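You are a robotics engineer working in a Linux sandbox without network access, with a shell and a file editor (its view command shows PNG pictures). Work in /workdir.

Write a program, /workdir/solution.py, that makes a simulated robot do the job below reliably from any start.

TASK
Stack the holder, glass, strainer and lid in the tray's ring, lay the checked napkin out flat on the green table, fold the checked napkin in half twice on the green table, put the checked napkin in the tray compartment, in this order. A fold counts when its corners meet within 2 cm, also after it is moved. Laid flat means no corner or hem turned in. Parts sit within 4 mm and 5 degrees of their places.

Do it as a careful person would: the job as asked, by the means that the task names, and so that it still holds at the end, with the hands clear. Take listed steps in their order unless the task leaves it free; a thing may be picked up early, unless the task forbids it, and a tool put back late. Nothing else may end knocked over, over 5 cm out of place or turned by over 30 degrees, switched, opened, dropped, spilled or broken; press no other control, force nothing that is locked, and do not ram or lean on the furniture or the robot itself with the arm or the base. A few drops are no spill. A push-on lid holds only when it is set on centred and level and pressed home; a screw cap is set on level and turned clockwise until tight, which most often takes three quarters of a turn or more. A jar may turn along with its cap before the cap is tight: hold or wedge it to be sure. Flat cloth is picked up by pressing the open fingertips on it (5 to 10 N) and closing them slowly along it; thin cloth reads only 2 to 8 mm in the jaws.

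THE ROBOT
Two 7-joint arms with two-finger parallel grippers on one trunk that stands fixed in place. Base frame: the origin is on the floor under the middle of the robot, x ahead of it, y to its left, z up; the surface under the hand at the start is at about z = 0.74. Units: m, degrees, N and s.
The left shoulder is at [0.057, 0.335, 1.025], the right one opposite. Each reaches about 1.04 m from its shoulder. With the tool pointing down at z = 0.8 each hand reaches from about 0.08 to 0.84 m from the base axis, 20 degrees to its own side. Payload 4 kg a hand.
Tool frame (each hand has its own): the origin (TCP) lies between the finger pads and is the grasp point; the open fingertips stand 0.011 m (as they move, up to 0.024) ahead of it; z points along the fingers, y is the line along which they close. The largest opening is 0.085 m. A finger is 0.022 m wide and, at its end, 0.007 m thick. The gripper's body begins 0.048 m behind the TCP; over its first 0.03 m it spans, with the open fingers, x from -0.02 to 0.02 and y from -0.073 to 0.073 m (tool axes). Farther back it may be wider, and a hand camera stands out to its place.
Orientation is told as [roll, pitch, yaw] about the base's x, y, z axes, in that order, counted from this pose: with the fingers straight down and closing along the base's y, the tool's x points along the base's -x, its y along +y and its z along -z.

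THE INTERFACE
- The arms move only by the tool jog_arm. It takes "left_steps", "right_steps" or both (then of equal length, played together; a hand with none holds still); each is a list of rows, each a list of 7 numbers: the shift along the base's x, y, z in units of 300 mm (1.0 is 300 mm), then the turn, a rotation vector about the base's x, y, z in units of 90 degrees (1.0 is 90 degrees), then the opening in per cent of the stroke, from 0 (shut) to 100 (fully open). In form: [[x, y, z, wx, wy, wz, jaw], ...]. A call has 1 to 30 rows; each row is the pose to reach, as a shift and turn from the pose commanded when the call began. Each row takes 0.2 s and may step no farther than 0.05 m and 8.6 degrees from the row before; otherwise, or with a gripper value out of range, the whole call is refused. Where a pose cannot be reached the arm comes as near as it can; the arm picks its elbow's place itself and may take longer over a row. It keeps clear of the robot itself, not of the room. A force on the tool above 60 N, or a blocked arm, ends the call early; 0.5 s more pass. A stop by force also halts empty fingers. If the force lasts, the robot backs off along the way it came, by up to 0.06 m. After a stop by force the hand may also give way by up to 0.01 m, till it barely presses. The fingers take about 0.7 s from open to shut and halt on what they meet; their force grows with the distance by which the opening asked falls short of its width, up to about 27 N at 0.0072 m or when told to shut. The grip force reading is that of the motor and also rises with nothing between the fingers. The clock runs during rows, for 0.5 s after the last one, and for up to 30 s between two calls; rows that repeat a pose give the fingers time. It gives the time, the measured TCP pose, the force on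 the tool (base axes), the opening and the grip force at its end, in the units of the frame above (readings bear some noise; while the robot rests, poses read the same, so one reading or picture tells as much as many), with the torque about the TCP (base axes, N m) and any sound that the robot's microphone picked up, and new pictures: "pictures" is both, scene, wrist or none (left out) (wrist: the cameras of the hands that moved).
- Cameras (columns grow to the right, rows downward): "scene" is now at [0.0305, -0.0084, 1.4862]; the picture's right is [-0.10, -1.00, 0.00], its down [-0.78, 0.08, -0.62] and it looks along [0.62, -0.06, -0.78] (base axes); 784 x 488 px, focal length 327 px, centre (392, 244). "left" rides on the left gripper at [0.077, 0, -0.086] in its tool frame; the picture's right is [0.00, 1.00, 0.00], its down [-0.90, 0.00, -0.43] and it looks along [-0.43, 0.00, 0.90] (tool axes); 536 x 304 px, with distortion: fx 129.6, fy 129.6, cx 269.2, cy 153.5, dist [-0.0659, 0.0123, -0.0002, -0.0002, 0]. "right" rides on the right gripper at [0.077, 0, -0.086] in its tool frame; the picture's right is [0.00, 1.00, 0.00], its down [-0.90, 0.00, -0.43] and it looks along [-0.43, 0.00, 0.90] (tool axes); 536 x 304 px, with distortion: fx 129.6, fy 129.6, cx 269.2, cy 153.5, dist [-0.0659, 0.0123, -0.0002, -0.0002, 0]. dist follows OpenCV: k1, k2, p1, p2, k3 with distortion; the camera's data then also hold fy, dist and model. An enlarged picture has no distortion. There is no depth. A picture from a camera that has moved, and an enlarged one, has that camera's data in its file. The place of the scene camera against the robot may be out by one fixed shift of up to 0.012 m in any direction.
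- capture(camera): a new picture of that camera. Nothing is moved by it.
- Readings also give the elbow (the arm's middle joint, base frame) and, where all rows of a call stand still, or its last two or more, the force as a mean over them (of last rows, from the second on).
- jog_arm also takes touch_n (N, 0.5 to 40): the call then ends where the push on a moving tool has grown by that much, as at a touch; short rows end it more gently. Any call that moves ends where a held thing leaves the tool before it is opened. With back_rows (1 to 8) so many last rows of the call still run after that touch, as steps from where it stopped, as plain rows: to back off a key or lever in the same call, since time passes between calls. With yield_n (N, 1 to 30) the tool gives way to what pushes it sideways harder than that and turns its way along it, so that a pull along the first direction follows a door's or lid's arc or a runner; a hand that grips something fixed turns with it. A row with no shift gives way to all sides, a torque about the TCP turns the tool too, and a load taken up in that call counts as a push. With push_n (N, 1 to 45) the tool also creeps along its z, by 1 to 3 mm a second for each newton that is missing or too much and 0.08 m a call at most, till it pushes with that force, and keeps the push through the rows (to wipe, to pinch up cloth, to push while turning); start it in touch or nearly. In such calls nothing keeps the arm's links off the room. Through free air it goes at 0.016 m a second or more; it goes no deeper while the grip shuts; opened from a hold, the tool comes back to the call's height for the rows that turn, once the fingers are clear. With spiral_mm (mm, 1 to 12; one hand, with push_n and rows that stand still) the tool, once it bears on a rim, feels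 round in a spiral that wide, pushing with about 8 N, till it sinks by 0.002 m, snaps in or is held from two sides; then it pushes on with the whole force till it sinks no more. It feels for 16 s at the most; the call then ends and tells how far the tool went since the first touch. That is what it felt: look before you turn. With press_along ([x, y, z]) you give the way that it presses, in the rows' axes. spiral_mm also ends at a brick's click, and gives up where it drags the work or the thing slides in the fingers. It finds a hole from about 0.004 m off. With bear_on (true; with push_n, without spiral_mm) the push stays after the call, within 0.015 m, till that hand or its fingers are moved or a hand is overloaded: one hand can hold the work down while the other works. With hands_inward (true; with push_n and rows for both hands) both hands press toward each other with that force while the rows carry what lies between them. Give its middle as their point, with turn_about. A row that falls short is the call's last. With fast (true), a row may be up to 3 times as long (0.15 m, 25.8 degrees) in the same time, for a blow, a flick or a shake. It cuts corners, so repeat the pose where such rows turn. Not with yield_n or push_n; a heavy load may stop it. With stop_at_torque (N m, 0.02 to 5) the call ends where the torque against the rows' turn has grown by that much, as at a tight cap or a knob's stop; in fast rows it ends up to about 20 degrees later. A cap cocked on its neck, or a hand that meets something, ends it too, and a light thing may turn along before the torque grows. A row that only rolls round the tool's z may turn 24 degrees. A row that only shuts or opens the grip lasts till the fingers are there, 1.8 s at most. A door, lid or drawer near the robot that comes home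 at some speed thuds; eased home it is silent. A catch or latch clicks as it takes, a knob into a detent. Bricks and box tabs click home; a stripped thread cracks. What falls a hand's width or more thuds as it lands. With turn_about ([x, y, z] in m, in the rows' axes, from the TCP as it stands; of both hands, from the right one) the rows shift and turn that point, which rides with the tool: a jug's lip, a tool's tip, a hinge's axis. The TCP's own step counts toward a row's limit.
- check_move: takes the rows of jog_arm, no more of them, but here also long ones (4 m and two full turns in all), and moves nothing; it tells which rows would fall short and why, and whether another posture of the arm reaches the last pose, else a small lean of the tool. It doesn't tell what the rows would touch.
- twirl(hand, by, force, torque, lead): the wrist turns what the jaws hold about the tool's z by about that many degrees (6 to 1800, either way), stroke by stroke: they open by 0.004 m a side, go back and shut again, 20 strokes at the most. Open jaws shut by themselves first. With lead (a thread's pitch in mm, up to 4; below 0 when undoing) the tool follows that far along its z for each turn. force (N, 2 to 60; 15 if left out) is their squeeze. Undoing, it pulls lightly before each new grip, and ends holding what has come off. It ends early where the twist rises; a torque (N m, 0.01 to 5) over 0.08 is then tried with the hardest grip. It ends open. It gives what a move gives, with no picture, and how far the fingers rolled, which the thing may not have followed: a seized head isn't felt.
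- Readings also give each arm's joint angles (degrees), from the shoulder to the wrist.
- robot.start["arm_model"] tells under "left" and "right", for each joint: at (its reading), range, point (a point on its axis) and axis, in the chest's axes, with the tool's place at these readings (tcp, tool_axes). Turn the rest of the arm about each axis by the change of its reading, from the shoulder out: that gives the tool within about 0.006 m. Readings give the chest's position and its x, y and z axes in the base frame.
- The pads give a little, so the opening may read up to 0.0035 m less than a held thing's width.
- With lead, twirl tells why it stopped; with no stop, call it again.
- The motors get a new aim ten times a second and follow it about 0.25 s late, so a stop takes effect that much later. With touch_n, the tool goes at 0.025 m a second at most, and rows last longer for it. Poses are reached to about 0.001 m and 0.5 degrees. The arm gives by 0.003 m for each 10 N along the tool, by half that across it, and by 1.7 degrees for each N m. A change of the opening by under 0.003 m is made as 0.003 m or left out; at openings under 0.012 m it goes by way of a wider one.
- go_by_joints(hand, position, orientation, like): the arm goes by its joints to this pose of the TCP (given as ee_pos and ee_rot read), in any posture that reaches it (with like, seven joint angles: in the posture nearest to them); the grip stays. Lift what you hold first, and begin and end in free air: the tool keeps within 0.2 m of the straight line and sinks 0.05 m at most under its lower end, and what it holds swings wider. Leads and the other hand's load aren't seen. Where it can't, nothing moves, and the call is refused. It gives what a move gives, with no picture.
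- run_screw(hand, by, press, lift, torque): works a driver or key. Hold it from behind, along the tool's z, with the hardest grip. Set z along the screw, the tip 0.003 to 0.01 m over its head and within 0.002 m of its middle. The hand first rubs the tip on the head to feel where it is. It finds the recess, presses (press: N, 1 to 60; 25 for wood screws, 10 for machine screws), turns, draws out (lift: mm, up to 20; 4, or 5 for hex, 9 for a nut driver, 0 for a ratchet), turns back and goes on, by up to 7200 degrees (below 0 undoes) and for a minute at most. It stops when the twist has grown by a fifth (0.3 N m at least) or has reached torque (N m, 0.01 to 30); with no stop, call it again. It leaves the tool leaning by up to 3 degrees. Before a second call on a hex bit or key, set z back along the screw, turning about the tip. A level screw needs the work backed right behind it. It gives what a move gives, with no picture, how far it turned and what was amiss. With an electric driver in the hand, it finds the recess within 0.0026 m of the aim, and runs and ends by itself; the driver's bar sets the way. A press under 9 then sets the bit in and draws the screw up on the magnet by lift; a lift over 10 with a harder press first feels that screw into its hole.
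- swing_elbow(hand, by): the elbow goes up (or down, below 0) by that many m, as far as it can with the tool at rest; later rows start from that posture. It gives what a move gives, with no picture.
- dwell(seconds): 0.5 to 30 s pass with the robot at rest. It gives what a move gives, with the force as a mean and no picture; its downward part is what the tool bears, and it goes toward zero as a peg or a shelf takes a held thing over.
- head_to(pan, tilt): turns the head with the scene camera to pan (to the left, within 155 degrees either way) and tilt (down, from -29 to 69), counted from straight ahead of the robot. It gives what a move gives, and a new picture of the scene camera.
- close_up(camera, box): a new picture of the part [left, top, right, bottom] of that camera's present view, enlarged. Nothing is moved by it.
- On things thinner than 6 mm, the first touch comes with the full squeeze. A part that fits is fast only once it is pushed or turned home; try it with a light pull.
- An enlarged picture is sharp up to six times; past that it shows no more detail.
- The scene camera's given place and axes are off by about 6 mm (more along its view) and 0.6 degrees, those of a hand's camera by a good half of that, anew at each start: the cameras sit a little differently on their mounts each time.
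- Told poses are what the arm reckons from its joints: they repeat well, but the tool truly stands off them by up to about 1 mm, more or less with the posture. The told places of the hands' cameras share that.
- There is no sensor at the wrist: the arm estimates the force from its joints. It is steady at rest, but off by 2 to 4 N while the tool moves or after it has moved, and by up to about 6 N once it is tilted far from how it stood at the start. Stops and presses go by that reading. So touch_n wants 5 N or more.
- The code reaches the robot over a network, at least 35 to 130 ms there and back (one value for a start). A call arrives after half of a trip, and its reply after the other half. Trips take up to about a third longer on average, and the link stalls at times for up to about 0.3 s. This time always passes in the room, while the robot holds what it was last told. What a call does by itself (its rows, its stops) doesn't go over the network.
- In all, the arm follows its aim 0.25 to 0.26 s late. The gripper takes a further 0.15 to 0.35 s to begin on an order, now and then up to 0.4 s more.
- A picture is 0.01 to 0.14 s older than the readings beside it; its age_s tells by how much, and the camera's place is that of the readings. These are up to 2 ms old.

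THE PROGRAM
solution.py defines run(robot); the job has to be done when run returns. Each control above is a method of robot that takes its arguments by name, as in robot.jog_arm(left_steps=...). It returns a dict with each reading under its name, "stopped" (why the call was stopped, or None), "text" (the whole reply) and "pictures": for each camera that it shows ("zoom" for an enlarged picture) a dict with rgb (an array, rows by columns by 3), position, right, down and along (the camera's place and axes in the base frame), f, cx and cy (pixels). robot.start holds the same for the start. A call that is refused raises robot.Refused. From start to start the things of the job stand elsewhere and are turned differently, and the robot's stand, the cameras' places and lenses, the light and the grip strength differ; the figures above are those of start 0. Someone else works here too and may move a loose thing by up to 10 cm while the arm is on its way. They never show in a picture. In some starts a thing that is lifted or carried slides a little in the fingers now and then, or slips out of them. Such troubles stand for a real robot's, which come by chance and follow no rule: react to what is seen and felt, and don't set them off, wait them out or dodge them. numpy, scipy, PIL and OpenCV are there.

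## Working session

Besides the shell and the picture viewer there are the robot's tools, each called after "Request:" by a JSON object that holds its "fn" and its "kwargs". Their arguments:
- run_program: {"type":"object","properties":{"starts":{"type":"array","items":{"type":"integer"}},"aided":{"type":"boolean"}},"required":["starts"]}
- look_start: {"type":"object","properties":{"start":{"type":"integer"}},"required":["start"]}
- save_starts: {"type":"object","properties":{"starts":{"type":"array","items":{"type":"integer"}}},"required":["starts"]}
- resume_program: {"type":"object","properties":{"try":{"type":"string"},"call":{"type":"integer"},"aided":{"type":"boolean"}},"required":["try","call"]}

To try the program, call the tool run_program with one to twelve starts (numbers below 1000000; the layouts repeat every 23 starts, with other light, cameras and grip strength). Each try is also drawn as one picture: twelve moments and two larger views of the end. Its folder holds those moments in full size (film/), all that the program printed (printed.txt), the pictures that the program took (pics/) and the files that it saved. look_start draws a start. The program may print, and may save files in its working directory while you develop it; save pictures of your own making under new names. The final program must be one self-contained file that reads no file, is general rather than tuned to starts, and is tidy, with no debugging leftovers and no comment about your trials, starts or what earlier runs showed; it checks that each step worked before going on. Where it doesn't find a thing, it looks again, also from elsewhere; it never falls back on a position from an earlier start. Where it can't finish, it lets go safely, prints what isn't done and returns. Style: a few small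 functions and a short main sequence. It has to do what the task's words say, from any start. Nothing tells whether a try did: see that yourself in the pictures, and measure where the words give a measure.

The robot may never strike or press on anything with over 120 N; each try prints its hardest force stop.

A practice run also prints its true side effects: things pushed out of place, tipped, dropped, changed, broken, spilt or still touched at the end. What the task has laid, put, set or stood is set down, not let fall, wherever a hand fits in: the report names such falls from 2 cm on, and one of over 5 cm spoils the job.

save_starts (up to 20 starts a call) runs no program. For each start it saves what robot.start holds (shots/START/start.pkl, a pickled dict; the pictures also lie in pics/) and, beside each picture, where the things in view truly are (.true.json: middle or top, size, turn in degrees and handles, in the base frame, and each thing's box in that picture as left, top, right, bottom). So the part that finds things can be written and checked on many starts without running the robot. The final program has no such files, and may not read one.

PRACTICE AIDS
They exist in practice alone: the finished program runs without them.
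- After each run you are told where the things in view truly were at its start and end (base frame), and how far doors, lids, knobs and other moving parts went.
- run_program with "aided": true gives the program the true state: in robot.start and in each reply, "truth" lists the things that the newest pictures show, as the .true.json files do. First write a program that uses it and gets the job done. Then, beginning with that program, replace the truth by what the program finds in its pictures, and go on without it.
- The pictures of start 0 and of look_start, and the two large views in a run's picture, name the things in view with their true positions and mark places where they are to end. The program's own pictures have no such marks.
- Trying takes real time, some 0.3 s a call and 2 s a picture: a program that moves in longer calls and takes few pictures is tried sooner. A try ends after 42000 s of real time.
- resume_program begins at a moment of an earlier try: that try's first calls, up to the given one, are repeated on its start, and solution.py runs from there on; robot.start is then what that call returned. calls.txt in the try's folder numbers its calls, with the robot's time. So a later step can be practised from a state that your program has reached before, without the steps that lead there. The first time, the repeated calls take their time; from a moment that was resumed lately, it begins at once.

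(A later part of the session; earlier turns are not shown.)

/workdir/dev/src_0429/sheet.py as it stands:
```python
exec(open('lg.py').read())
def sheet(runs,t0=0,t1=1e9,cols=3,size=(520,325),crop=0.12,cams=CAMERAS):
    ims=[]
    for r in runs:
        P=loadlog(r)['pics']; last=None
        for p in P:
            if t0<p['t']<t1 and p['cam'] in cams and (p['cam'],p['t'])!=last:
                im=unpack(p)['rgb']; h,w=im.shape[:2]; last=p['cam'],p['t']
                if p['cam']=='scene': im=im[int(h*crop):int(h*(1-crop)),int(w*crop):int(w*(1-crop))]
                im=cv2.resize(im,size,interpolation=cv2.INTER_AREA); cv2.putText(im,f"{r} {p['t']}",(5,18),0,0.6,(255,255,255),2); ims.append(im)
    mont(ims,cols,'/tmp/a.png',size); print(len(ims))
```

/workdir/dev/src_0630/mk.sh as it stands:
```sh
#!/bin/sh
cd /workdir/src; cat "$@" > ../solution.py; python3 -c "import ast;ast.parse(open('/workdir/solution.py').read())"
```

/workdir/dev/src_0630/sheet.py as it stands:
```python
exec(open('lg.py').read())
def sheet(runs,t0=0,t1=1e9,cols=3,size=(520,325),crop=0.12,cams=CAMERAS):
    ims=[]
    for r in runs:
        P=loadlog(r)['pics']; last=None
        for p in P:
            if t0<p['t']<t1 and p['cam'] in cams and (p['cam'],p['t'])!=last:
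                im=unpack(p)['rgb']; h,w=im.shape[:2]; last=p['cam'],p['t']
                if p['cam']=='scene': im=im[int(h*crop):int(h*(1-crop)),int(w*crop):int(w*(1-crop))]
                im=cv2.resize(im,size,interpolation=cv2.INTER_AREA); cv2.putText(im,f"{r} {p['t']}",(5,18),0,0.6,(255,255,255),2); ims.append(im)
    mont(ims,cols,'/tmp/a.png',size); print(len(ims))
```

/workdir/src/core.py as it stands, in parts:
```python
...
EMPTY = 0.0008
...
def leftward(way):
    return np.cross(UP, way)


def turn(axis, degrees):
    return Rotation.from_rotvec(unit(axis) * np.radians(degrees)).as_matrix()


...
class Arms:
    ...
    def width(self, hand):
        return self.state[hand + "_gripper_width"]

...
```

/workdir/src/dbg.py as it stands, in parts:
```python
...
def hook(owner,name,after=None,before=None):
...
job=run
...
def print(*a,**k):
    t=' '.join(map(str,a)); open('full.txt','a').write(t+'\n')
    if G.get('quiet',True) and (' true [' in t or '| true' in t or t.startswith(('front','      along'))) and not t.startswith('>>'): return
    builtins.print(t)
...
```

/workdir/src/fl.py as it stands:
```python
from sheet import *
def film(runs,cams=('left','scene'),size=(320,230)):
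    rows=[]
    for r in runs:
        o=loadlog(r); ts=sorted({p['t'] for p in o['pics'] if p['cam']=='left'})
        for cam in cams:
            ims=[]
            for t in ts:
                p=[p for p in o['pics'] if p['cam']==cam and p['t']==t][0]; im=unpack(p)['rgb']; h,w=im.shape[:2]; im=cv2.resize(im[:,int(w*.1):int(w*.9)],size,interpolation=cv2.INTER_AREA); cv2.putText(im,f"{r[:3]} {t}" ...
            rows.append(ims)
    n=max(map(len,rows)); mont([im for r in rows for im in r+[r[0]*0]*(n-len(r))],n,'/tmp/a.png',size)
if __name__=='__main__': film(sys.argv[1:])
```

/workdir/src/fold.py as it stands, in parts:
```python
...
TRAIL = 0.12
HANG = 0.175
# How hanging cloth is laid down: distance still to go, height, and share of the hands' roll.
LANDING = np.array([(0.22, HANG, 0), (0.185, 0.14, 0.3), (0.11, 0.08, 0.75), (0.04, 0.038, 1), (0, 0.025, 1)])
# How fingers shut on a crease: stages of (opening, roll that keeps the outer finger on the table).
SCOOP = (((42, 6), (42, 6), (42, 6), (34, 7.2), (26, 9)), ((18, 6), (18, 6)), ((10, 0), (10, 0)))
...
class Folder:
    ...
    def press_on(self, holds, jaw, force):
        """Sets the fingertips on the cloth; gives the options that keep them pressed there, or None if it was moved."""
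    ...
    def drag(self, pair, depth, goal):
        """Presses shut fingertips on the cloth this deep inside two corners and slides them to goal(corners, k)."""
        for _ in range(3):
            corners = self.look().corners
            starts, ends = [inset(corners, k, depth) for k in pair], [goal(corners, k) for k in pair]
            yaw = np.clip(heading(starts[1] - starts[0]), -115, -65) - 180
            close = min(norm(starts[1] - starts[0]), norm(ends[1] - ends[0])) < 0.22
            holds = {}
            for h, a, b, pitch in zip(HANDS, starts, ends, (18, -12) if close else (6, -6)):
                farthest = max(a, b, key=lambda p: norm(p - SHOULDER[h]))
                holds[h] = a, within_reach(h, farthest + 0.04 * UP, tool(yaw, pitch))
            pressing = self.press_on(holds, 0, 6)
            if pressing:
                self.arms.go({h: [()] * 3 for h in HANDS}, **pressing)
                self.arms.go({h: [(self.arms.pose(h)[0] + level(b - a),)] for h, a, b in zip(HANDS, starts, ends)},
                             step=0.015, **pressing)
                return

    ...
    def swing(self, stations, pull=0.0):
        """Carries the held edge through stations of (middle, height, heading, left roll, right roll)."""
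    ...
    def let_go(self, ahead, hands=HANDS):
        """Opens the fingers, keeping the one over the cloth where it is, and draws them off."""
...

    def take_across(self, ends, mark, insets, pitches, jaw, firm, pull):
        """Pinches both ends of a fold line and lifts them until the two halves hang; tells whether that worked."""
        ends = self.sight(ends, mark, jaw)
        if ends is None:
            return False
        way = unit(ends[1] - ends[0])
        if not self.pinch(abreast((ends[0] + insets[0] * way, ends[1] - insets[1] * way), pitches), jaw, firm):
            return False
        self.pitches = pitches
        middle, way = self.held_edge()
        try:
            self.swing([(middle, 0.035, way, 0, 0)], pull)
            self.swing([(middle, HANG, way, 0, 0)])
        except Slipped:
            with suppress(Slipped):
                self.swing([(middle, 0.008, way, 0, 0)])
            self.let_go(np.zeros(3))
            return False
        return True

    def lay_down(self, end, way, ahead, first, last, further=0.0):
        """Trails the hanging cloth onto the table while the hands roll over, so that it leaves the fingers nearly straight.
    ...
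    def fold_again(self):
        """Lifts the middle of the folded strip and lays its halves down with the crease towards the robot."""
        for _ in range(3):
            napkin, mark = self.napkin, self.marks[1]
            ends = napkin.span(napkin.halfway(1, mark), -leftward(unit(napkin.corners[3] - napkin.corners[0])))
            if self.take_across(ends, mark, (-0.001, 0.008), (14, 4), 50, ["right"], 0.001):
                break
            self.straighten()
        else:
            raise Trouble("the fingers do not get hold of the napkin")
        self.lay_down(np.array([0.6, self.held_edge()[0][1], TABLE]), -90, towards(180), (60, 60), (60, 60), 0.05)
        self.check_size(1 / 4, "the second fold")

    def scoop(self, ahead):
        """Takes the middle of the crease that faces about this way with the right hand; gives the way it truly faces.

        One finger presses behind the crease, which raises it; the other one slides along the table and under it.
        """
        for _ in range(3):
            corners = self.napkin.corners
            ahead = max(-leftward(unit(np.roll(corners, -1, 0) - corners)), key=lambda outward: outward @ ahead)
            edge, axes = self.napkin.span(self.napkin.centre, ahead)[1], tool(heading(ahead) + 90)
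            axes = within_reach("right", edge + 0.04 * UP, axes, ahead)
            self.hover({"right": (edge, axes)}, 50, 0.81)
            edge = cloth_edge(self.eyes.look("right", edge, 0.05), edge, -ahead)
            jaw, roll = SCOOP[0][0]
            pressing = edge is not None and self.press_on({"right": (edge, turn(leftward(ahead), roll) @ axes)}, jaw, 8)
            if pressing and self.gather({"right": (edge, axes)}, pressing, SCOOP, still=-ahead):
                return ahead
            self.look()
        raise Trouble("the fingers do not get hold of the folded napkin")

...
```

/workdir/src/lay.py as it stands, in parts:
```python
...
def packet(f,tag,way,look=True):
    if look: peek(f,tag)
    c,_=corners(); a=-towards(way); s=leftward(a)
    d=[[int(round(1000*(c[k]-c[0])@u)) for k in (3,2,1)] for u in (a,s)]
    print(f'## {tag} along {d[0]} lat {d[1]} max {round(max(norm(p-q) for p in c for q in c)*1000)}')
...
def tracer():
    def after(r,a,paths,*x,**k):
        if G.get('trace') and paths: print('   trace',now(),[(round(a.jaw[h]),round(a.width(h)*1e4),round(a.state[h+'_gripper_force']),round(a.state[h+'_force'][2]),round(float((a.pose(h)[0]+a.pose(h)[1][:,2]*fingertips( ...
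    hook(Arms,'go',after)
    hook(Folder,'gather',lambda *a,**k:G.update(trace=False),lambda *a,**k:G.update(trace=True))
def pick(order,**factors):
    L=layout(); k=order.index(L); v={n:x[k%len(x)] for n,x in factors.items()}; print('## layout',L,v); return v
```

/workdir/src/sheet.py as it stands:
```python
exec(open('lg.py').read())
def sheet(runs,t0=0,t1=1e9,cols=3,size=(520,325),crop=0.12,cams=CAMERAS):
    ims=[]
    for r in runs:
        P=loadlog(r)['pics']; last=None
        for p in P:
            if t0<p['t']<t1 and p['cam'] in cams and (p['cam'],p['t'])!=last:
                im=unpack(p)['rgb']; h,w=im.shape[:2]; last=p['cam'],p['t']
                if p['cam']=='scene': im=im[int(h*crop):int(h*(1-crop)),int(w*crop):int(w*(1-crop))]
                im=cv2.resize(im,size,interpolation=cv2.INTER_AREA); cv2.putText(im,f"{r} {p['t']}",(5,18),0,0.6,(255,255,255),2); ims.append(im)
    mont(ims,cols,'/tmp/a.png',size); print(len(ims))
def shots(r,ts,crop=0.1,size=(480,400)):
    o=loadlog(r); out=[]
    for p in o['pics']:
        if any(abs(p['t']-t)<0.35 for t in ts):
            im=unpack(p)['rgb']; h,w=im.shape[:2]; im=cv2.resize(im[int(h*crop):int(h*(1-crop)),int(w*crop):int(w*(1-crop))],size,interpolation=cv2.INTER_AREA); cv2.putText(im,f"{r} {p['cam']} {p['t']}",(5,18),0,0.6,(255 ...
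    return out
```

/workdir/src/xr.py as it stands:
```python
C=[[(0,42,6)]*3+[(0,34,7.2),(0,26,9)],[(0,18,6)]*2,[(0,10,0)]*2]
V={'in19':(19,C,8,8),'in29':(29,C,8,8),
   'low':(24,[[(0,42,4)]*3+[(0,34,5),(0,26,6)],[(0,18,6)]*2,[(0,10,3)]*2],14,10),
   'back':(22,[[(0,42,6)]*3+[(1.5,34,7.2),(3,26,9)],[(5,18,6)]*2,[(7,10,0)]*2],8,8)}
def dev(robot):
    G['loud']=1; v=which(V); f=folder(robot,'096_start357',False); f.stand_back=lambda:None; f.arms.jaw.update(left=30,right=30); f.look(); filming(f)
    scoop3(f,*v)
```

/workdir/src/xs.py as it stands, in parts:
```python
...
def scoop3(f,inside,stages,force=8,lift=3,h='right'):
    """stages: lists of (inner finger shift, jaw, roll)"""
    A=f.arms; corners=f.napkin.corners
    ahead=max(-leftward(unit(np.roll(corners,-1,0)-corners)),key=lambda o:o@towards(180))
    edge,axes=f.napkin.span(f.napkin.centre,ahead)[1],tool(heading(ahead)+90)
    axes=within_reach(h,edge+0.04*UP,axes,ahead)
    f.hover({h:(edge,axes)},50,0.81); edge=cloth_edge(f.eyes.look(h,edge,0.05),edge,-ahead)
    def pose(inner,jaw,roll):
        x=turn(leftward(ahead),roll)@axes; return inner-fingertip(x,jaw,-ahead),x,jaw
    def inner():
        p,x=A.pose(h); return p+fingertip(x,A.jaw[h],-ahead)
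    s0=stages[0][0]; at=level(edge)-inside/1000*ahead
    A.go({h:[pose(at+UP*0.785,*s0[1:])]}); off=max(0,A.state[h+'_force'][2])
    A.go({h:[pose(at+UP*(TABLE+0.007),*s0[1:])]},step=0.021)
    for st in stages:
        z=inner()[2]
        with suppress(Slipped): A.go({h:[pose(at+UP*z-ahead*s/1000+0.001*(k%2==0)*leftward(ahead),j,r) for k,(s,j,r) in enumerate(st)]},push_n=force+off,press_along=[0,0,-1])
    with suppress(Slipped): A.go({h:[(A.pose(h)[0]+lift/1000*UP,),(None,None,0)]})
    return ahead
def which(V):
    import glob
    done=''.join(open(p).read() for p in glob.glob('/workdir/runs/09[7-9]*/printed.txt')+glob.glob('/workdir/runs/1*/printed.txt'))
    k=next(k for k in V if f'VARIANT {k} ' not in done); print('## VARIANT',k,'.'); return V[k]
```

Request:
{"fn": "resume_program", "kwargs": {"try": "096_start357", "call": 87, "aided": true}}

```text
start 357: the program ran to its end; ended at 143 s after 29 calls; force stops 0; side effects: tea napkin is still touched; picture: runs/100_start357/film.png
truly, at the start (base frame, m): glass holder middle [0.774, 0.299, 0.781], turned 52.0 degrees; tea glass middle [0.666, 0.276, 0.795], turned 157.0 degrees; tea strainer middle [0.568, 0.302, 0.783], turned -88.0 degrees; strainer lid middle [0.478, 0.36, 0.763], turned 128.0 degrees; checked napkin middle [0.677, -0.258, 0.752], its own corners [[0.564, -0.18, 0.74], [0.504, -0.352, 0.741], [0.796, -0.327, 0.741], [0.849, -0.158, 0.741]], 57% lying open; green table top [0.765, 0.01, 0.74], turned -90.0 degrees; tray compartment top [0.578, 0.095, 0.746], turned -90.0 degrees; narrow board middle [0.623, 0.304, 0.746], turned -88.0 degrees; tea tray middle [0.63, 0.095, 0.75], turned -90.0 degrees
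truly, at the end (base frame, m): glass holder middle [0.774, 0.299, 0.781], turned 52.0 degrees; tea glass middle [0.666, 0.276, 0.795], turned 157.0 degrees; tea strainer middle [0.568, 0.302, 0.783], turned -88.0 degrees; strainer lid middle [0.478, 0.36, 0.763], turned 128.0 degrees; checked napkin middle [0.656, -0.251, 0.744], its own corners [[0.732, -0.32, 0.741], [0.716, -0.324, 0.745], [0.732, -0.324, 0.744], [0.736, -0.327, 0.741]], 25% lying open; tray compartment top [0.578, 0.095, 0.746], turned -90.0 degrees; tea tray middle [0.63, 0.095, 0.75], turned -90.0 degrees; narrow board middle [0.623, 0.304, 0.746], turned -88.0 degrees
## VARIANT low .
## 136.7 42 357 0 [-1. -1. -1.] [[0, 0, 0, 0], [0, 0, 0, 0]]
## 138.4 26 235 5 [-12.  -0.  16.] [[-5, -4, -4, -6], [0, 0, -1, 1]]
## 140.2 18 244 2 [-3.  0. 12.] [[6, 8, 8, -2], [2, 3, 2, 6]]
## 141.3 10 80 9 [ 0.  0. 13.] [[5, 6, 6, -4], [2, 4, 3, 7]]
## 143.2 0 27 38 [-2.  1.  2.] [[1, 3, 2, -18], [4, 6, 5, 9]]
```

Request:
{"fn": "resume_program", "kwargs": {"try": "096_start357", "call": 87, "aided": true}}

```text
start 357: the program ran to its end; ended at 143 s after 27 calls; force stops 0; side effects: tea napkin is still touched; picture: runs/101_start357/film.png
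truly, at the start (base frame, m): glass holder middle [0.774, 0.299, 0.781], turned 52.0 degrees; tea glass middle [0.666, 0.276, 0.795], turned 157.0 degrees; tea strainer middle [0.568, 0.302, 0.783], turned -88.0 degrees; strainer lid middle [0.478, 0.36, 0.763], turned 128.0 degrees; checked napkin middle [0.677, -0.258, 0.752], its own corners [[0.564, -0.18, 0.74], [0.504, -0.352, 0.741], [0.796, -0.327, 0.741], [0.849, -0.158, 0.741]], 57% lying open; green table top [0.765, 0.01, 0.74], turned -90.0 degrees; tray compartment top [0.578, 0.095, 0.746], turned -90.0 degrees; narrow board middle [0.623, 0.304, 0.746], turned -88.0 degrees; tea tray middle [0.63, 0.095, 0.75], turned -90.0 degrees
truly, at the end (base frame, m): glass holder middle [0.774, 0.299, 0.781], turned 52.0 degrees; tea glass middle [0.666, 0.276, 0.795], turned 157.0 degrees; tea strainer middle [0.568, 0.302, 0.783], turned -88.0 degrees; strainer lid middle [0.478, 0.36, 0.763], turned 128.0 degrees; checked napkin middle [0.671, -0.255, 0.743], its own corners [[0.749, -0.322, 0.741], [0.726, -0.339, 0.745], [0.749, -0.326, 0.744], [0.753, -0.329, 0.741]], 26% lying open; tray compartment top [0.578, 0.095, 0.746], turned -90.0 degrees; tea tray middle [0.63, 0.095, 0.75], turned -90.0 degrees; narrow board middle [0.623, 0.304, 0.746], turned -88.0 degrees
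## VARIANT back .
## 136.6 42 357 0 [-1. -1. -1.] [[0, 0, 0, -1], [0, 0, 0, 0]]
## 138.3 26 229 2 [-7. -0. 10.] [[-1, 0, 0, -3], [0, 1, 0, 1]]
## 139.9 18 132 3 [-3. -1.  3.] [[8, 10, 9, 1], [0, 1, 0, -1]]
## 143.3 0 21 23 [-3.  0. -1.] [[18, 20, 19, -8], [2, 4, 3, -6]]
```

```bash
cd /workdir/src; python3 - <<'EOF'
from fl import *
film(['098','099','100','101'],('left',))
EOF
```

```text
(no output)
```

```bash
cd /workdir/src; ls /workdir/runs | tail -5; python3 - <<'EOF'
from fl import *
film(['098','099','100','101'],('left',))
EOF
```

```text
097_start357
098_start357
099_start357
100_start357
101_start357
```

View /tmp/a.png

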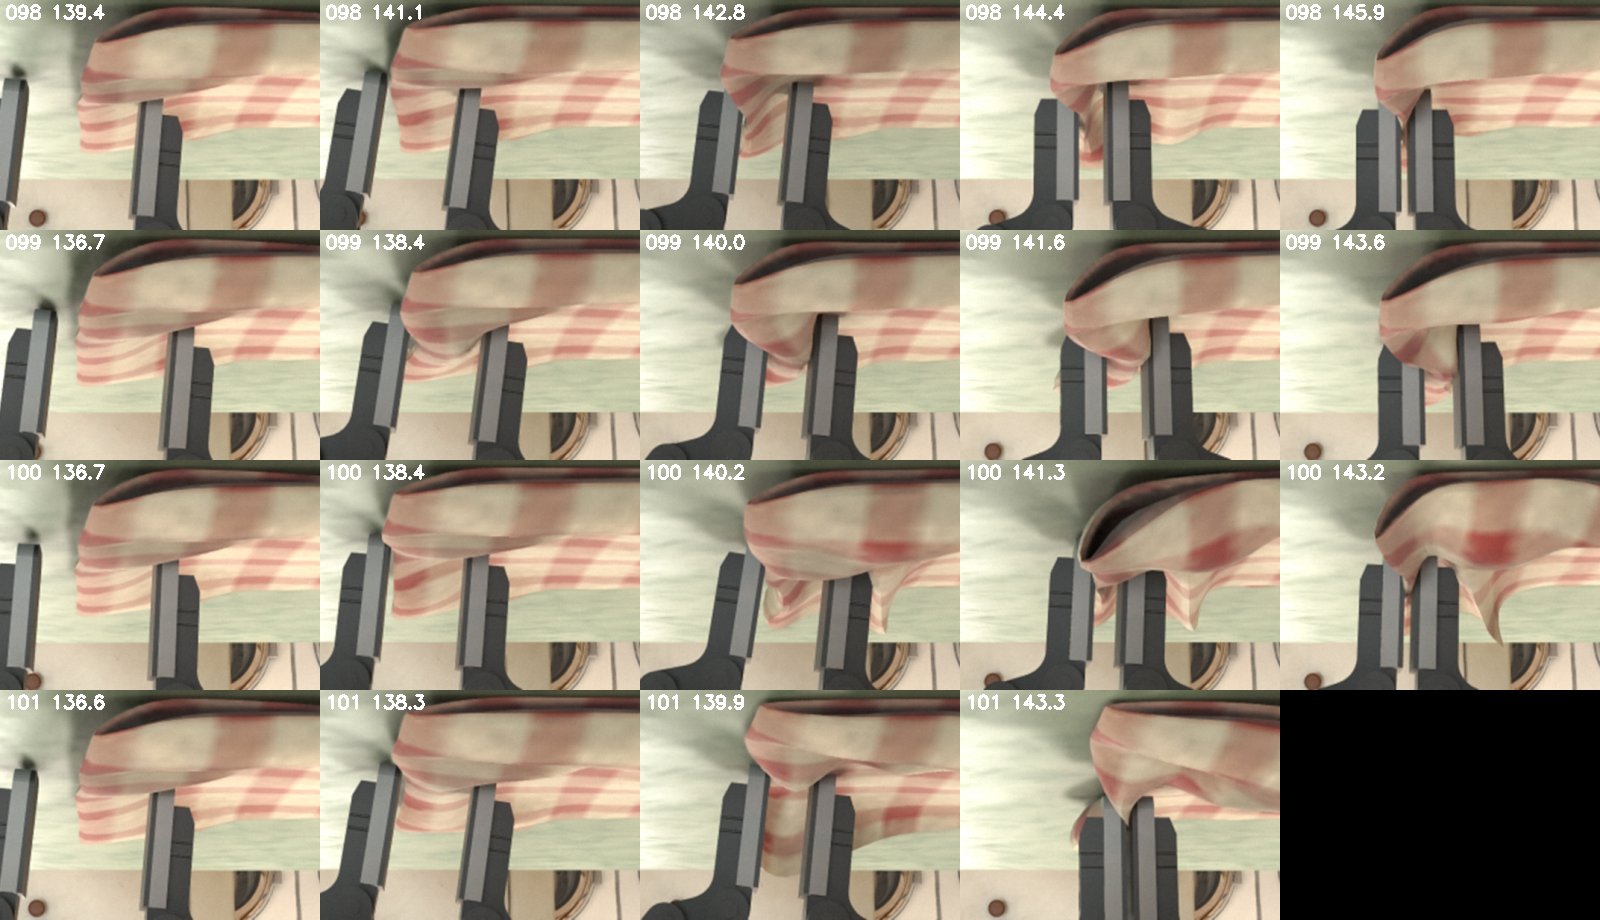

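```bash
cd /workdir/src; python3 - <<'EOF'
s=open('fold.py').read()
def rep(a,b):
    global s
    assert s.count(a)==1,a
    s=s.replace(a,b)
rep('''self.press_on({"right": (edge, turn(leftward(ahead), roll) @ axes)}, jaw, 8)''','''self.press_on({"right": (edge + OUT * ahead, turn(leftward(ahead), roll) @ axes)}, jaw, 8)''')
rep('''HANG = 0.175
''','''HANG = 0.175
OUT = 0.006
BOTH_LAYERS = 0.00215
''')
rep('''    def take_across(self, ends, mark, insets, pitches, jaw, firm, pull):
        """Pinches both ends of a fold line and lifts them until the two halves hang; tells whether that worked."""
''','''    def take_across(self, ends, mark, insets, pitches, jaw, firm, pull, thickness=EMPTY):
        """Pinches both ends of a fold line and lifts them until the two halves hang; tells whether that worked.

        The left hand has to hold more than this thickness of cloth.
        """
''')
rep('''        try:
            self.swing([(middle, 0.035, way, 0, 0)], pull)
            self.swing([(middle, HANG, way, 0, 0)])
        except Slipped:
            with suppress(Slipped):
                self.swing([(middle, 0.008, way, 0, 0)])
            self.let_go(np.zeros(3))
            return False
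        return True
''','''        with suppress(Slipped):
            self.swing([(middle, 0.035, way, 0, 0)], pull)
            if self.arms.width("left") > thickness:
                self.swing([(middle, HANG, way, 0, 0)])
                return True
        with suppress(Slipped):
            self.swing([(middle, 0.008, way, 0, 0)])
        self.let_go(np.zeros(3))
        return False
''')
rep('''        for _ in range(3):
            napkin, mark = self.napkin, self.marks[1]
''','''        for tries, insets in enumerate([(-1, 8), (-2, 9), (0, 10), (-3, 10), (1, 11), (-1, 8), (2, 12)]):
            napkin, mark = self.napkin, self.marks[1]
''')
rep('''(-0.001, 0.008), (14, 4), 50, ["right"], 0.001):''','''np.divide(insets, 1000), (14, 4), 50, ["right"], 0.001, BOTH_LAYERS if tries < 5 else EMPTY):''')
open('fold.py','w').write(s)
EOF
cat > xf.py <<'EOF'
def dev(robot):
    v=pick([7,8,9,12,2,1,13,3,14,15,16,18,0,4,5,6,10,11,17,19,20,21,22],out=[0.005,0.007]); tracer(); globals().update(OUT=v['out'])
    hook(Folder,'fold_again',lambda r,f:packet(f,f"fold2 top {round(TRUTH['checked napkin']['top_z']*1000-740)}",180,False))
    hook(Folder,'put_away',lambda r,f:packet(f,'final',88,False))
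    job(robot)
EOF
./mk.sh $(cat ALL) dbg.py lay.py xs.py xf.py; python3 -c "print([368+l for l in [0,4,5,6,10,11,17,19,20,21,22,16]])"
```

```text
[368, 372, 373, 374, 378, 379, 385, 387, 388, 389, 390, 384]
```

Request:
{"fn": "run_program", "kwargs": {"starts": [368,372,373,374,378,379,385,387,388,389,390,384], "aided": true}}

```text
start 368: the program ran to its end; ended at 292 s after 217 calls; force stops 0; side effects: none; picture: runs/102_start368/film.png
truly, at the start (base frame, m): glass holder middle [0.759, 0.194, 0.779], turned 115.0 degrees; tea glass middle [0.621, 0.229, 0.795], turned 45.0 degrees; tea strainer middle [0.531, 0.211, 0.783], turned -92.0 degrees; strainer lid middle [0.412, 0.24, 0.763], turned -164.0 degrees; checked napkin middle [0.632, -0.328, 0.751], its own corners [[0.587, -0.175, 0.741], [0.435, -0.311, 0.741], [0.694, -0.449, 0.741], [0.83, -0.337, 0.741]], 57% lying open; green table top [0.715, -0.09, 0.74], turned -90.0 degrees; tray compartment top [0.528, -0.005, 0.746], turned -90.0 degrees; tea tray middle [0.58, -0.005, 0.75], turned -90.0 degrees
truly, at the end (base frame, m): glass holder middle [0.686, 0.008, 0.775], turned 107.0 degrees; tea glass middle [0.69, -0.004, 0.801], turned 50.0 degrees; tea strainer middle [0.689, -0.004, 0.824], turned -92.0 degrees; strainer lid middle [0.689, -0.005, 0.863], turned -59.0 degrees; checked napkin middle [0.521, 0.013, 0.749], its own corners [[0.448, -0.065, 0.747], [0.449, -0.066, 0.752], [0.449, -0.06, 0.75], [0.444, -0.065, 0.747]], 26% lying open; green table top [0.715, -0.09, 0.74], turned -90.0 degrees; tray compartment top [0.527, -0.005, 0.746], turned -90.0 degrees; narrow board middle [0.586, 0.209, 0.746], turned -92.0 degrees
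truly, parts that move: work kitchen light switch turns from 0 (shut) to 14 (open) degrees: 14 at the start, 14 to 14 on the way, 14 at the end
The job is done.

start 372: the program ran to its end; ended at 292 s after 202 calls; force stops 0; side effects: none; picture: runs/102_start372/film.png
truly, at the start (base frame, m): glass holder middle [0.757, 0.297, 0.781], turned -31.0 degrees; tea glass middle [0.642, 0.241, 0.795], turned -90.0 degrees; tea strainer middle [0.559, 0.241, 0.783], turned -90.0 degrees; strainer lid middle [0.467, 0.233, 0.766], turned -126.0 degrees; checked napkin middle [0.623, -0.239, 0.751], its own corners [[0.542, -0.101, 0.741], [0.428, -0.27, 0.741], [0.712, -0.345, 0.741], [0.818, -0.202, 0.741]], 57% lying open; green table top [0.765, -0.04, 0.74], turned -90.0 degrees; tray compartment top [0.578, 0.045, 0.746], turned -90.0 degrees; narrow board middle [0.614, 0.241, 0.746], turned -90.0 degrees; tea tray middle [0.63, 0.045, 0.75], turned -90.0 degrees
truly, at the end (base frame, m): glass holder middle [0.749, 0.036, 0.775], turned -49.0 degrees; tea glass middle [0.74, 0.045, 0.801], turned -96.0 degrees; tea strainer middle [0.739, 0.045, 0.824], turned -90.0 degrees; strainer lid middle [0.74, 0.044, 0.863], turned -126.0 degrees; checked napkin middle [0.577, 0.056, 0.749], its own corners [[0.499, -0.026, 0.747], [0.514, -0.018, 0.752], [0.515, -0.023, 0.751], [0.502, -0.027, 0.747]], 27% lying open; green table top [0.765, -0.04, 0.74], turned -90.0 degrees; tray compartment top [0.578, 0.045, 0.746], turned -90.0 degrees; narrow board middle [0.614, 0.241, 0.746], turned -90.0 degrees
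truly, parts that move: shoe brush drawer slides from 0 (shut) to 192 (open) mm: 0 at the start, 0 to 0 on the way, 0 at the end; work kitchen light switch turns from 0 (shut) to 14 (open) degrees: 14 at the start, 14 to 14 on the way, 14 at the end
The job is done.

start 373: the program ran to its end; ended at 561 s after 390 calls; force stops 0; side effects: none; picture: runs/102_start373/film.png
truly, at the start (base frame, m): glass holder middle [0.727, 0.334, 0.781], turned -103.0 degrees; tea glass middle [0.639, 0.361, 0.795], turned -103.0 degrees; tea strainer middle [0.558, 0.38, 0.783], turned -103.0 degrees; strainer lid middle [0.485, 0.397, 0.766], turned -103.0 degrees; checked napkin middle [0.629, -0.196, 0.751], its own corners [[0.565, -0.05, 0.741], [0.432, -0.204, 0.741], [0.705, -0.308, 0.741], [0.827, -0.18, 0.741]], 57% lying open; green table top [0.715, 0.06, 0.74], turned -90.0 degrees; tray compartment top [0.528, 0.145, 0.746], turned -90.0 degrees; narrow board middle [0.611, 0.367, 0.746], turned -103.0 degrees; tea tray middle [0.58, 0.145, 0.75], turned -90.0 degrees
truly, at the end (base frame, m): glass holder middle [0.695, 0.132, 0.775], turned -71.0 degrees; tea glass middle [0.69, 0.145, 0.801], turned -103.0 degrees; tea strainer middle [0.69, 0.146, 0.824], turned -103.0 degrees; strainer lid middle [0.69, 0.146, 0.863], turned -101.0 degrees; checked napkin middle [0.524, 0.156, 0.749], its own corners [[0.444, 0.078, 0.747], [0.456, 0.074, 0.751], [0.456, 0.08, 0.749], [0.449, 0.078, 0.748]], 27% lying open; green table top [0.715, 0.06, 0.74], turned -90.0 degrees; tray compartment top [0.527, 0.145, 0.746], turned -90.0 degrees; narrow board middle [0.611, 0.367, 0.746], turned -103.0 degrees
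truly, parts that move: work kitchen light switch turns from 0 (shut) to 14 (open) degrees: 14 at the start, 14 to 14 on the way, 14 at the end
The job is done.

start 374: the program ran to its end; ended at 547 s after 378 calls; force stops 0; side effects: none; picture: runs/102_start374/film.png
truly, at the start (base frame, m): glass holder middle [0.777, 0.372, 0.776], turned 22.0 degrees; tea glass middle [0.672, 0.272, 0.795], turned -98.0 degrees; tea strainer middle [0.592, 0.304, 0.783], turned -90.0 degrees; strainer lid middle [0.491, 0.316, 0.766], turned 114.0 degrees; checked napkin middle [0.642, -0.208, 0.751], its own corners [[0.565, -0.07, 0.741], [0.446, -0.236, 0.741], [0.729, -0.315, 0.741], [0.837, -0.173, 0.741]], 57% lying open; green table top [0.765, 0.01, 0.74], turned -90.0 degrees; tray compartment top [0.578, 0.095, 0.746], turned -90.0 degrees; tea tray middle [0.63, 0.095, 0.75], turned -90.0 degrees; narrow board middle [0.647, 0.304, 0.746], turned -90.0 degrees
truly, at the end (base frame, m): glass holder middle [0.749, 0.088, 0.775], turned -36.0 degrees; tea glass middle [0.738, 0.095, 0.801], turned -99.0 degrees; tea strainer middle [0.74, 0.095, 0.824], turned -94.0 degrees; strainer lid middle [0.739, 0.094, 0.863], turned 115.0 degrees; checked napkin middle [0.587, 0.102, 0.75], its own corners [[0.517, 0.019, 0.747], [0.517, 0.027, 0.75], [0.535, 0.014, 0.752], [0.519, 0.015, 0.747]], 28% lying open; green table top [0.765, 0.01, 0.74], turned -90.0 degrees; tray compartment top [0.577, 0.095, 0.746], turned -90.0 degrees; narrow board middle [0.647, 0.304, 0.746], turned -90.0 degrees
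truly, parts that move: work kitchen light switch turns from 0 (shut) to 14 (open) degrees: 14 at the start, 14 to 14 on the way, 14 at the end; shoe brush drawer slides from 0 (shut) to 192 (open) mm: 0 at the start, 0 to 0 on the way, 0 at the end
The job is done.

start 378: the program ran to its end; ended at 287 s after 202 calls; force stops 0; side effects: none; picture: runs/102_start378/film.png
truly, at the start (base frame, m): glass holder middle [0.788, 0.284, 0.781], turned 33.0 degrees; tea glass middle [0.66, 0.287, 0.795], turned -92.0 degrees; tea strainer middle [0.577, 0.29, 0.783], turned -92.0 degrees; strainer lid middle [0.475, 0.351, 0.764], turned 128.0 degrees; checked napkin middle [0.713, -0.197, 0.752], its own corners [[0.604, -0.117, 0.74], [0.537, -0.286, 0.741], [0.83, -0.269, 0.741], [0.887, -0.101, 0.741]], 56% lying open; green table top [0.765, 0.01, 0.74], turned -90.0 degrees; tray compartment top [0.578, 0.095, 0.746], turned -90.0 degrees; narrow board middle [0.632, 0.288, 0.746], turned -92.0 degrees; tea tray middle [0.63, 0.095, 0.75], turned -90.0 degrees
truly, at the end (base frame, m): glass holder middle [0.751, 0.087, 0.775], turned -37.0 degrees; tea glass middle [0.739, 0.095, 0.801], turned -77.0 degrees; tea strainer middle [0.741, 0.095, 0.824], turned -92.0 degrees; strainer lid middle [0.74, 0.095, 0.863], turned 97.0 degrees; checked napkin middle [0.577, 0.103, 0.749], its own corners [[0.507, 0.024, 0.747], [0.506, 0.021, 0.754], [0.507, 0.026, 0.749], [0.503, 0.023, 0.748]], 26% lying open; green table top [0.765, 0.01, 0.74], turned -90.0 degrees; tray compartment top [0.578, 0.095, 0.746], turned -90.0 degrees; narrow board middle [0.632, 0.288, 0.746], turned -92.0 degrees
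The job is done.

start 379: the program ran to its end; ended at 288 s after 201 calls; force stops 0; side effects: none; picture: runs/102_start379/film.png
truly, at the start (base frame, m): glass holder middle [0.782, 0.239, 0.781], turned 29.0 degrees; tea glass middle [0.66, 0.256, 0.795], turned -89.0 degrees; tea strainer middle [0.577, 0.255, 0.783], turned -89.0 degrees; strainer lid middle [0.474, 0.264, 0.766], turned 79.0 degrees; checked napkin middle [0.706, -0.291, 0.751], its own corners [[0.594, -0.214, 0.741], [0.532, -0.385, 0.741], [0.824, -0.359, 0.741], [0.878, -0.192, 0.741]], 56% lying open; green table top [0.765, -0.04, 0.74], turned -90.0 degrees; tray compartment top [0.578, 0.045, 0.746], turned -90.0 degrees; narrow board middle [0.632, 0.256, 0.746], turned -89.0 degrees; tea tray middle [0.63, 0.045, 0.75], turned -90.0 degrees
truly, at the end (base frame, m): glass holder middle [0.751, 0.037, 0.775], turned -35.0 degrees; tea glass middle [0.739, 0.045, 0.801], turned -78.0 degrees; tea strainer middle [0.739, 0.045, 0.824], turned -90.0 degrees; strainer lid middle [0.74, 0.044, 0.863], turned 79.0 degrees; checked napkin middle [0.575, 0.051, 0.749], its own corners [[0.497, -0.022, 0.747], [0.501, -0.027, 0.75], [0.505, -0.024, 0.749], [0.492, -0.023, 0.748]], 27% lying open; green table top [0.765, -0.04, 0.74], turned -90.0 degrees; tray compartment top [0.578, 0.045, 0.746], turned -90.0 degrees; narrow board middle [0.632, 0.256, 0.746], turned -89.0 degrees
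The job is done.

start 385: the program ran to its end; ended at 289 s after 200 calls; force stops 0; side effects: none; picture: runs/102_start385/film.png
truly, at the start (base frame, m): glass holder middle [0.768, 0.252, 0.781], turned -90.0 degrees; tea glass middle [0.676, 0.257, 0.795], turned -90.0 degrees; tea strainer middle [0.596, 0.303, 0.783], turned -172.0 degrees; strainer lid middle [0.491, 0.291, 0.766], turned -62.0 degrees; checked napkin middle [0.685, -0.264, 0.752], its own corners [[0.564, -0.193, 0.741], [0.52, -0.372, 0.741], [0.809, -0.323, 0.741], [0.848, -0.151, 0.741]], 56% lying open; green table top [0.765, -0.04, 0.74], turned -90.0 degrees; tray compartment top [0.578, 0.045, 0.746], turned -90.0 degrees; tea tray middle [0.63, 0.045, 0.75], turned -90.0 degrees
truly, at the end (base frame, m): glass holder middle [0.741, 0.032, 0.775], turned -82.0 degrees; tea glass middle [0.739, 0.045, 0.801], turned -90.0 degrees; tea strainer middle [0.74, 0.045, 0.824], turned -172.0 degrees; strainer lid middle [0.739, 0.045, 0.863], turned -62.0 degrees; checked napkin middle [0.573, 0.055, 0.749], its own corners [[0.498, -0.019, 0.747], [0.5, -0.022, 0.751], [0.503, -0.02, 0.749], [0.49, -0.019, 0.747]], 27% lying open; green table top [0.765, -0.04, 0.74], turned -90.0 degrees; tray compartment top [0.578, 0.045, 0.746], turned -90.0 degrees; narrow board middle [0.648, 0.258, 0.746], turned -90.0 degrees
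truly, parts that move: work kitchen light switch turns from 0 (shut) to 14 (open) degrees: 14 at the start, 14 to 14 on the way, 14 at the end
The job is done.

start 387: the program ran to its end; ended at 345 s after 238 calls; force stops 0; side effects: none; picture: runs/102_start387/film.png
truly, at the start (base frame, m): glass holder middle [0.664, 0.335, 0.781], turned 131.0 degrees; tea glass middle [0.563, 0.297, 0.795], turned -87.0 degrees; tea strainer middle [0.461, 0.325, 0.783], turned -157.0 degrees; strainer lid middle [0.36, 0.316, 0.764], turned 38.0 degrees; checked napkin middle [0.518, -0.161, 0.752], its own corners [[0.428, -0.058, 0.74], [0.327, -0.21, 0.741], [0.616, -0.256, 0.741], [0.708, -0.104, 0.741]], 56% lying open; green table top [0.665, 0.01, 0.74], turned -90.0 degrees; tray compartment top [0.478, 0.095, 0.746], turned -90.0 degrees; narrow board middle [0.535, 0.295, 0.746], turned -87.0 degrees; tea tray middle [0.53, 0.095, 0.75], turned -90.0 degrees
truly, at the end (base frame, m): glass holder middle [0.635, 0.108, 0.775], turned 108.0 degrees; tea glass middle [0.638, 0.095, 0.801], turned -68.0 degrees; tea strainer middle [0.639, 0.095, 0.824], turned -157.0 degrees; strainer lid middle [0.639, 0.095, 0.863], turned 149.0 degrees; checked napkin middle [0.478, 0.101, 0.749], its own corners [[0.404, 0.023, 0.747], [0.405, 0.028, 0.749], [0.417, 0.02, 0.75], [0.403, 0.019, 0.748]], 26% lying open; green table top [0.665, 0.01, 0.74], turned -90.0 degrees; tray compartment top [0.478, 0.095, 0.746], turned -90.0 degrees; narrow board middle [0.535, 0.295, 0.746], turned -87.0 degrees
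truly, parts that move: work kitchen light switch turns from 0 (shut) to 14 (open) degrees: 14 at the start, 14 to 14 on the way, 14 at the end
The job is done.

start 388: the program ran to its end; ended at 292 s after 206 calls; force stops 0; side effects: none; picture: runs/102_start388/film.png
truly, at the start (base frame, m): glass holder middle [0.746, 0.269, 0.781], turned 45.0 degrees; tea glass middle [0.634, 0.253, 0.795], turned 74.0 degrees; tea strainer middle [0.542, 0.247, 0.783], turned -105.0 degrees; strainer lid middle [0.423, 0.301, 0.766], turned 179.0 degrees; checked napkin middle [0.615, -0.303, 0.752], its own corners [[0.511, -0.217, 0.741], [0.433, -0.381, 0.741], [0.727, -0.383, 0.741], [0.795, -0.218, 0.741]], 57% lying open; green table top [0.715, -0.04, 0.74], turned -90.0 degrees; tray compartment top [0.528, 0.045, 0.746], turned -90.0 degrees; narrow board middle [0.582, 0.274, 0.746], turned -91.0 degrees; tea tray middle [0.58, 0.045, 0.75], turned -90.0 degrees
truly, at the end (base frame, m): glass holder middle [0.7, 0.037, 0.775], turned -40.0 degrees; tea glass middle [0.689, 0.045, 0.801], turned 94.0 degrees; tea strainer middle [0.69, 0.045, 0.824], turned -105.0 degrees; strainer lid middle [0.691, 0.045, 0.863], turned 179.0 degrees; checked napkin middle [0.523, 0.056, 0.748], its own corners [[0.449, -0.02, 0.747], [0.452, -0.023, 0.751], [0.452, -0.02, 0.749], [0.445, -0.021, 0.748]], 27% lying open; green table top [0.715, -0.04, 0.74], turned -90.0 degrees; tray compartment top [0.528, 0.045, 0.746], turned -90.0 degrees; narrow board middle [0.582, 0.274, 0.746], turned -91.0 degrees
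The job is done.

start 389: the program ran to its end; ended at 279 s after 202 calls; force stops 0; side effects: none; picture: runs/102_start389/film.png
truly, at the start (base frame, m): glass holder middle [0.717, 0.296, 0.781], turned 180.0 degrees; tea glass middle [0.615, 0.328, 0.795], turned -17.0 degrees; tea strainer middle [0.525, 0.292, 0.783], turned -93.0 degrees; strainer lid middle [0.406, 0.297, 0.763], turned 80.0 degrees; checked napkin middle [0.604, -0.194, 0.752], its own corners [[0.537, -0.077, 0.741], [0.407, -0.205, 0.741], [0.682, -0.305, 0.741], [0.802, -0.176, 0.741]], 57% lying open; green table top [0.715, 0.01, 0.74], turned -90.0 degrees; tray compartment top [0.528, 0.095, 0.746], turned -90.0 degrees; tea tray middle [0.58, 0.095, 0.75], turned -90.0 degrees; narrow board middle [0.58, 0.289, 0.746], turned -93.0 degrees
truly, at the end (base frame, m): glass holder middle [0.678, 0.089, 0.775], turned -151.0 degrees; tea glass middle [0.69, 0.095, 0.801], turned -17.0 degrees; tea strainer middle [0.692, 0.095, 0.824], turned -94.0 degrees; strainer lid middle [0.691, 0.095, 0.863], turned -154.0 degrees; checked napkin middle [0.522, 0.105, 0.749], its own corners [[0.451, 0.028, 0.747], [0.45, 0.028, 0.754], [0.448, 0.031, 0.749], [0.445, 0.027, 0.747]], 26% lying open; green table top [0.715, 0.01, 0.74], turned -90.0 degrees; tray compartment top [0.528, 0.095, 0.746], turned -90.0 degrees; narrow board middle [0.58, 0.289, 0.746], turned -93.0 degrees
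truly, parts that move: work kitchen light switch turns from 0 (shut) to 14 (open) degrees: 14 at the start, 14 to 14 on the way, 14 at the end
The job is done.

start 390: the program ran to its end; ended at 282 s after 205 calls; force stops 0; side effects: none; picture: runs/102_start390/film.png
truly, at the start (base frame, m): glass holder middle [0.723, 0.228, 0.781], turned -93.0 degrees; tea glass middle [0.631, 0.237, 0.795], turned -93.0 degrees; tea strainer middle [0.548, 0.241, 0.783], turned -93.0 degrees; strainer lid middle [0.432, 0.286, 0.764], turned 61.0 degrees; checked napkin middle [0.597, -0.297, 0.752], its own corners [[0.51, -0.189, 0.74], [0.404, -0.337, 0.741], [0.692, -0.396, 0.741], [0.789, -0.249, 0.741]], 57% lying open; green table top [0.715, -0.04, 0.74], turned -90.0 degrees; tray compartment top [0.528, 0.045, 0.746], turned -90.0 degrees; narrow board middle [0.603, 0.239, 0.746], turned -93.0 degrees; tea tray middle [0.58, 0.045, 0.75], turned -90.0 degrees
truly, at the end (base frame, m): glass holder middle [0.693, 0.032, 0.775], turned -77.0 degrees; tea glass middle [0.691, 0.045, 0.801], turned -93.0 degrees; tea strainer middle [0.691, 0.046, 0.824], turned -94.0 degrees; strainer lid middle [0.69, 0.046, 0.863], turned 174.0 degrees; checked napkin middle [0.518, 0.056, 0.749], its own corners [[0.442, -0.018, 0.747], [0.44, -0.003, 0.751], [0.444, -0.02, 0.75], [0.436, -0.02, 0.747]], 26% lying open; green table top [0.715, -0.04, 0.74], turned -90.0 degrees; tray compartment top [0.528, 0.045, 0.746], turned -90.0 degrees; narrow board middle [0.603, 0.239, 0.746], turned -93.0 degrees
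truly, parts that move: work kitchen light switch turns from 0 (shut) to 14 (open) degrees: 14 at the start, 14 to 14 on the way, 14 at the end
The job is done.

start 384: the program ran to its end; ended at 340 s after 215 calls; force stops 0; side effects: none; picture: runs/102_start384/film.png
truly, at the start (base frame, m): glass holder middle [0.771, 0.412, 0.78], turned 177.0 degrees; tea glass middle [0.633, 0.53, 0.769], turned -175.0 degrees; tea strainer middle [0.545, 0.398, 0.783], turned -89.0 degrees; strainer lid middle [0.461, 0.374, 0.766], turned 121.0 degrees; checked napkin middle [0.626, -0.146, 0.752], its own corners [[0.54, -0.042, 0.741], [0.433, -0.187, 0.741], [0.721, -0.245, 0.741], [0.818, -0.098, 0.741]], 56% lying open; green table top [0.715, 0.11, 0.74], turned -90.0 degrees; tray compartment top [0.528, 0.195, 0.746], turned -90.0 degrees; narrow board middle [0.6, 0.399, 0.746], turned -89.0 degrees; tea tray middle [0.58, 0.195, 0.75], turned -90.0 degrees
truly, at the end (base frame, m): glass holder middle [0.686, 0.208, 0.775], turned 115.0 degrees; tea glass middle [0.691, 0.196, 0.801], turned 92.0 degrees; tea strainer middle [0.691, 0.196, 0.824], turned -109.0 degrees; strainer lid middle [0.691, 0.195, 0.863], turned 122.0 degrees; checked napkin middle [0.527, 0.2, 0.749], its own corners [[0.454, 0.124, 0.747], [0.458, 0.119, 0.751], [0.461, 0.123, 0.749], [0.451, 0.123, 0.748]], 27% lying open; green table top [0.715, 0.11, 0.74], turned -90.0 degrees; tray compartment top [0.528, 0.195, 0.746], turned -90.0 degrees; narrow board middle [0.6, 0.399, 0.746], turned -89.0 degrees
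truly, parts that move: work kitchen light switch turns from 0 (shut) to 14 (open) degrees: 14 at the start, 14 to 14 on the way, 14 at the end; shoe brush drawer slides from 0 (shut) to 192 (open) mm: 0 at the start, 0 to 0 on the way, 0 at the end
The job is done.
```

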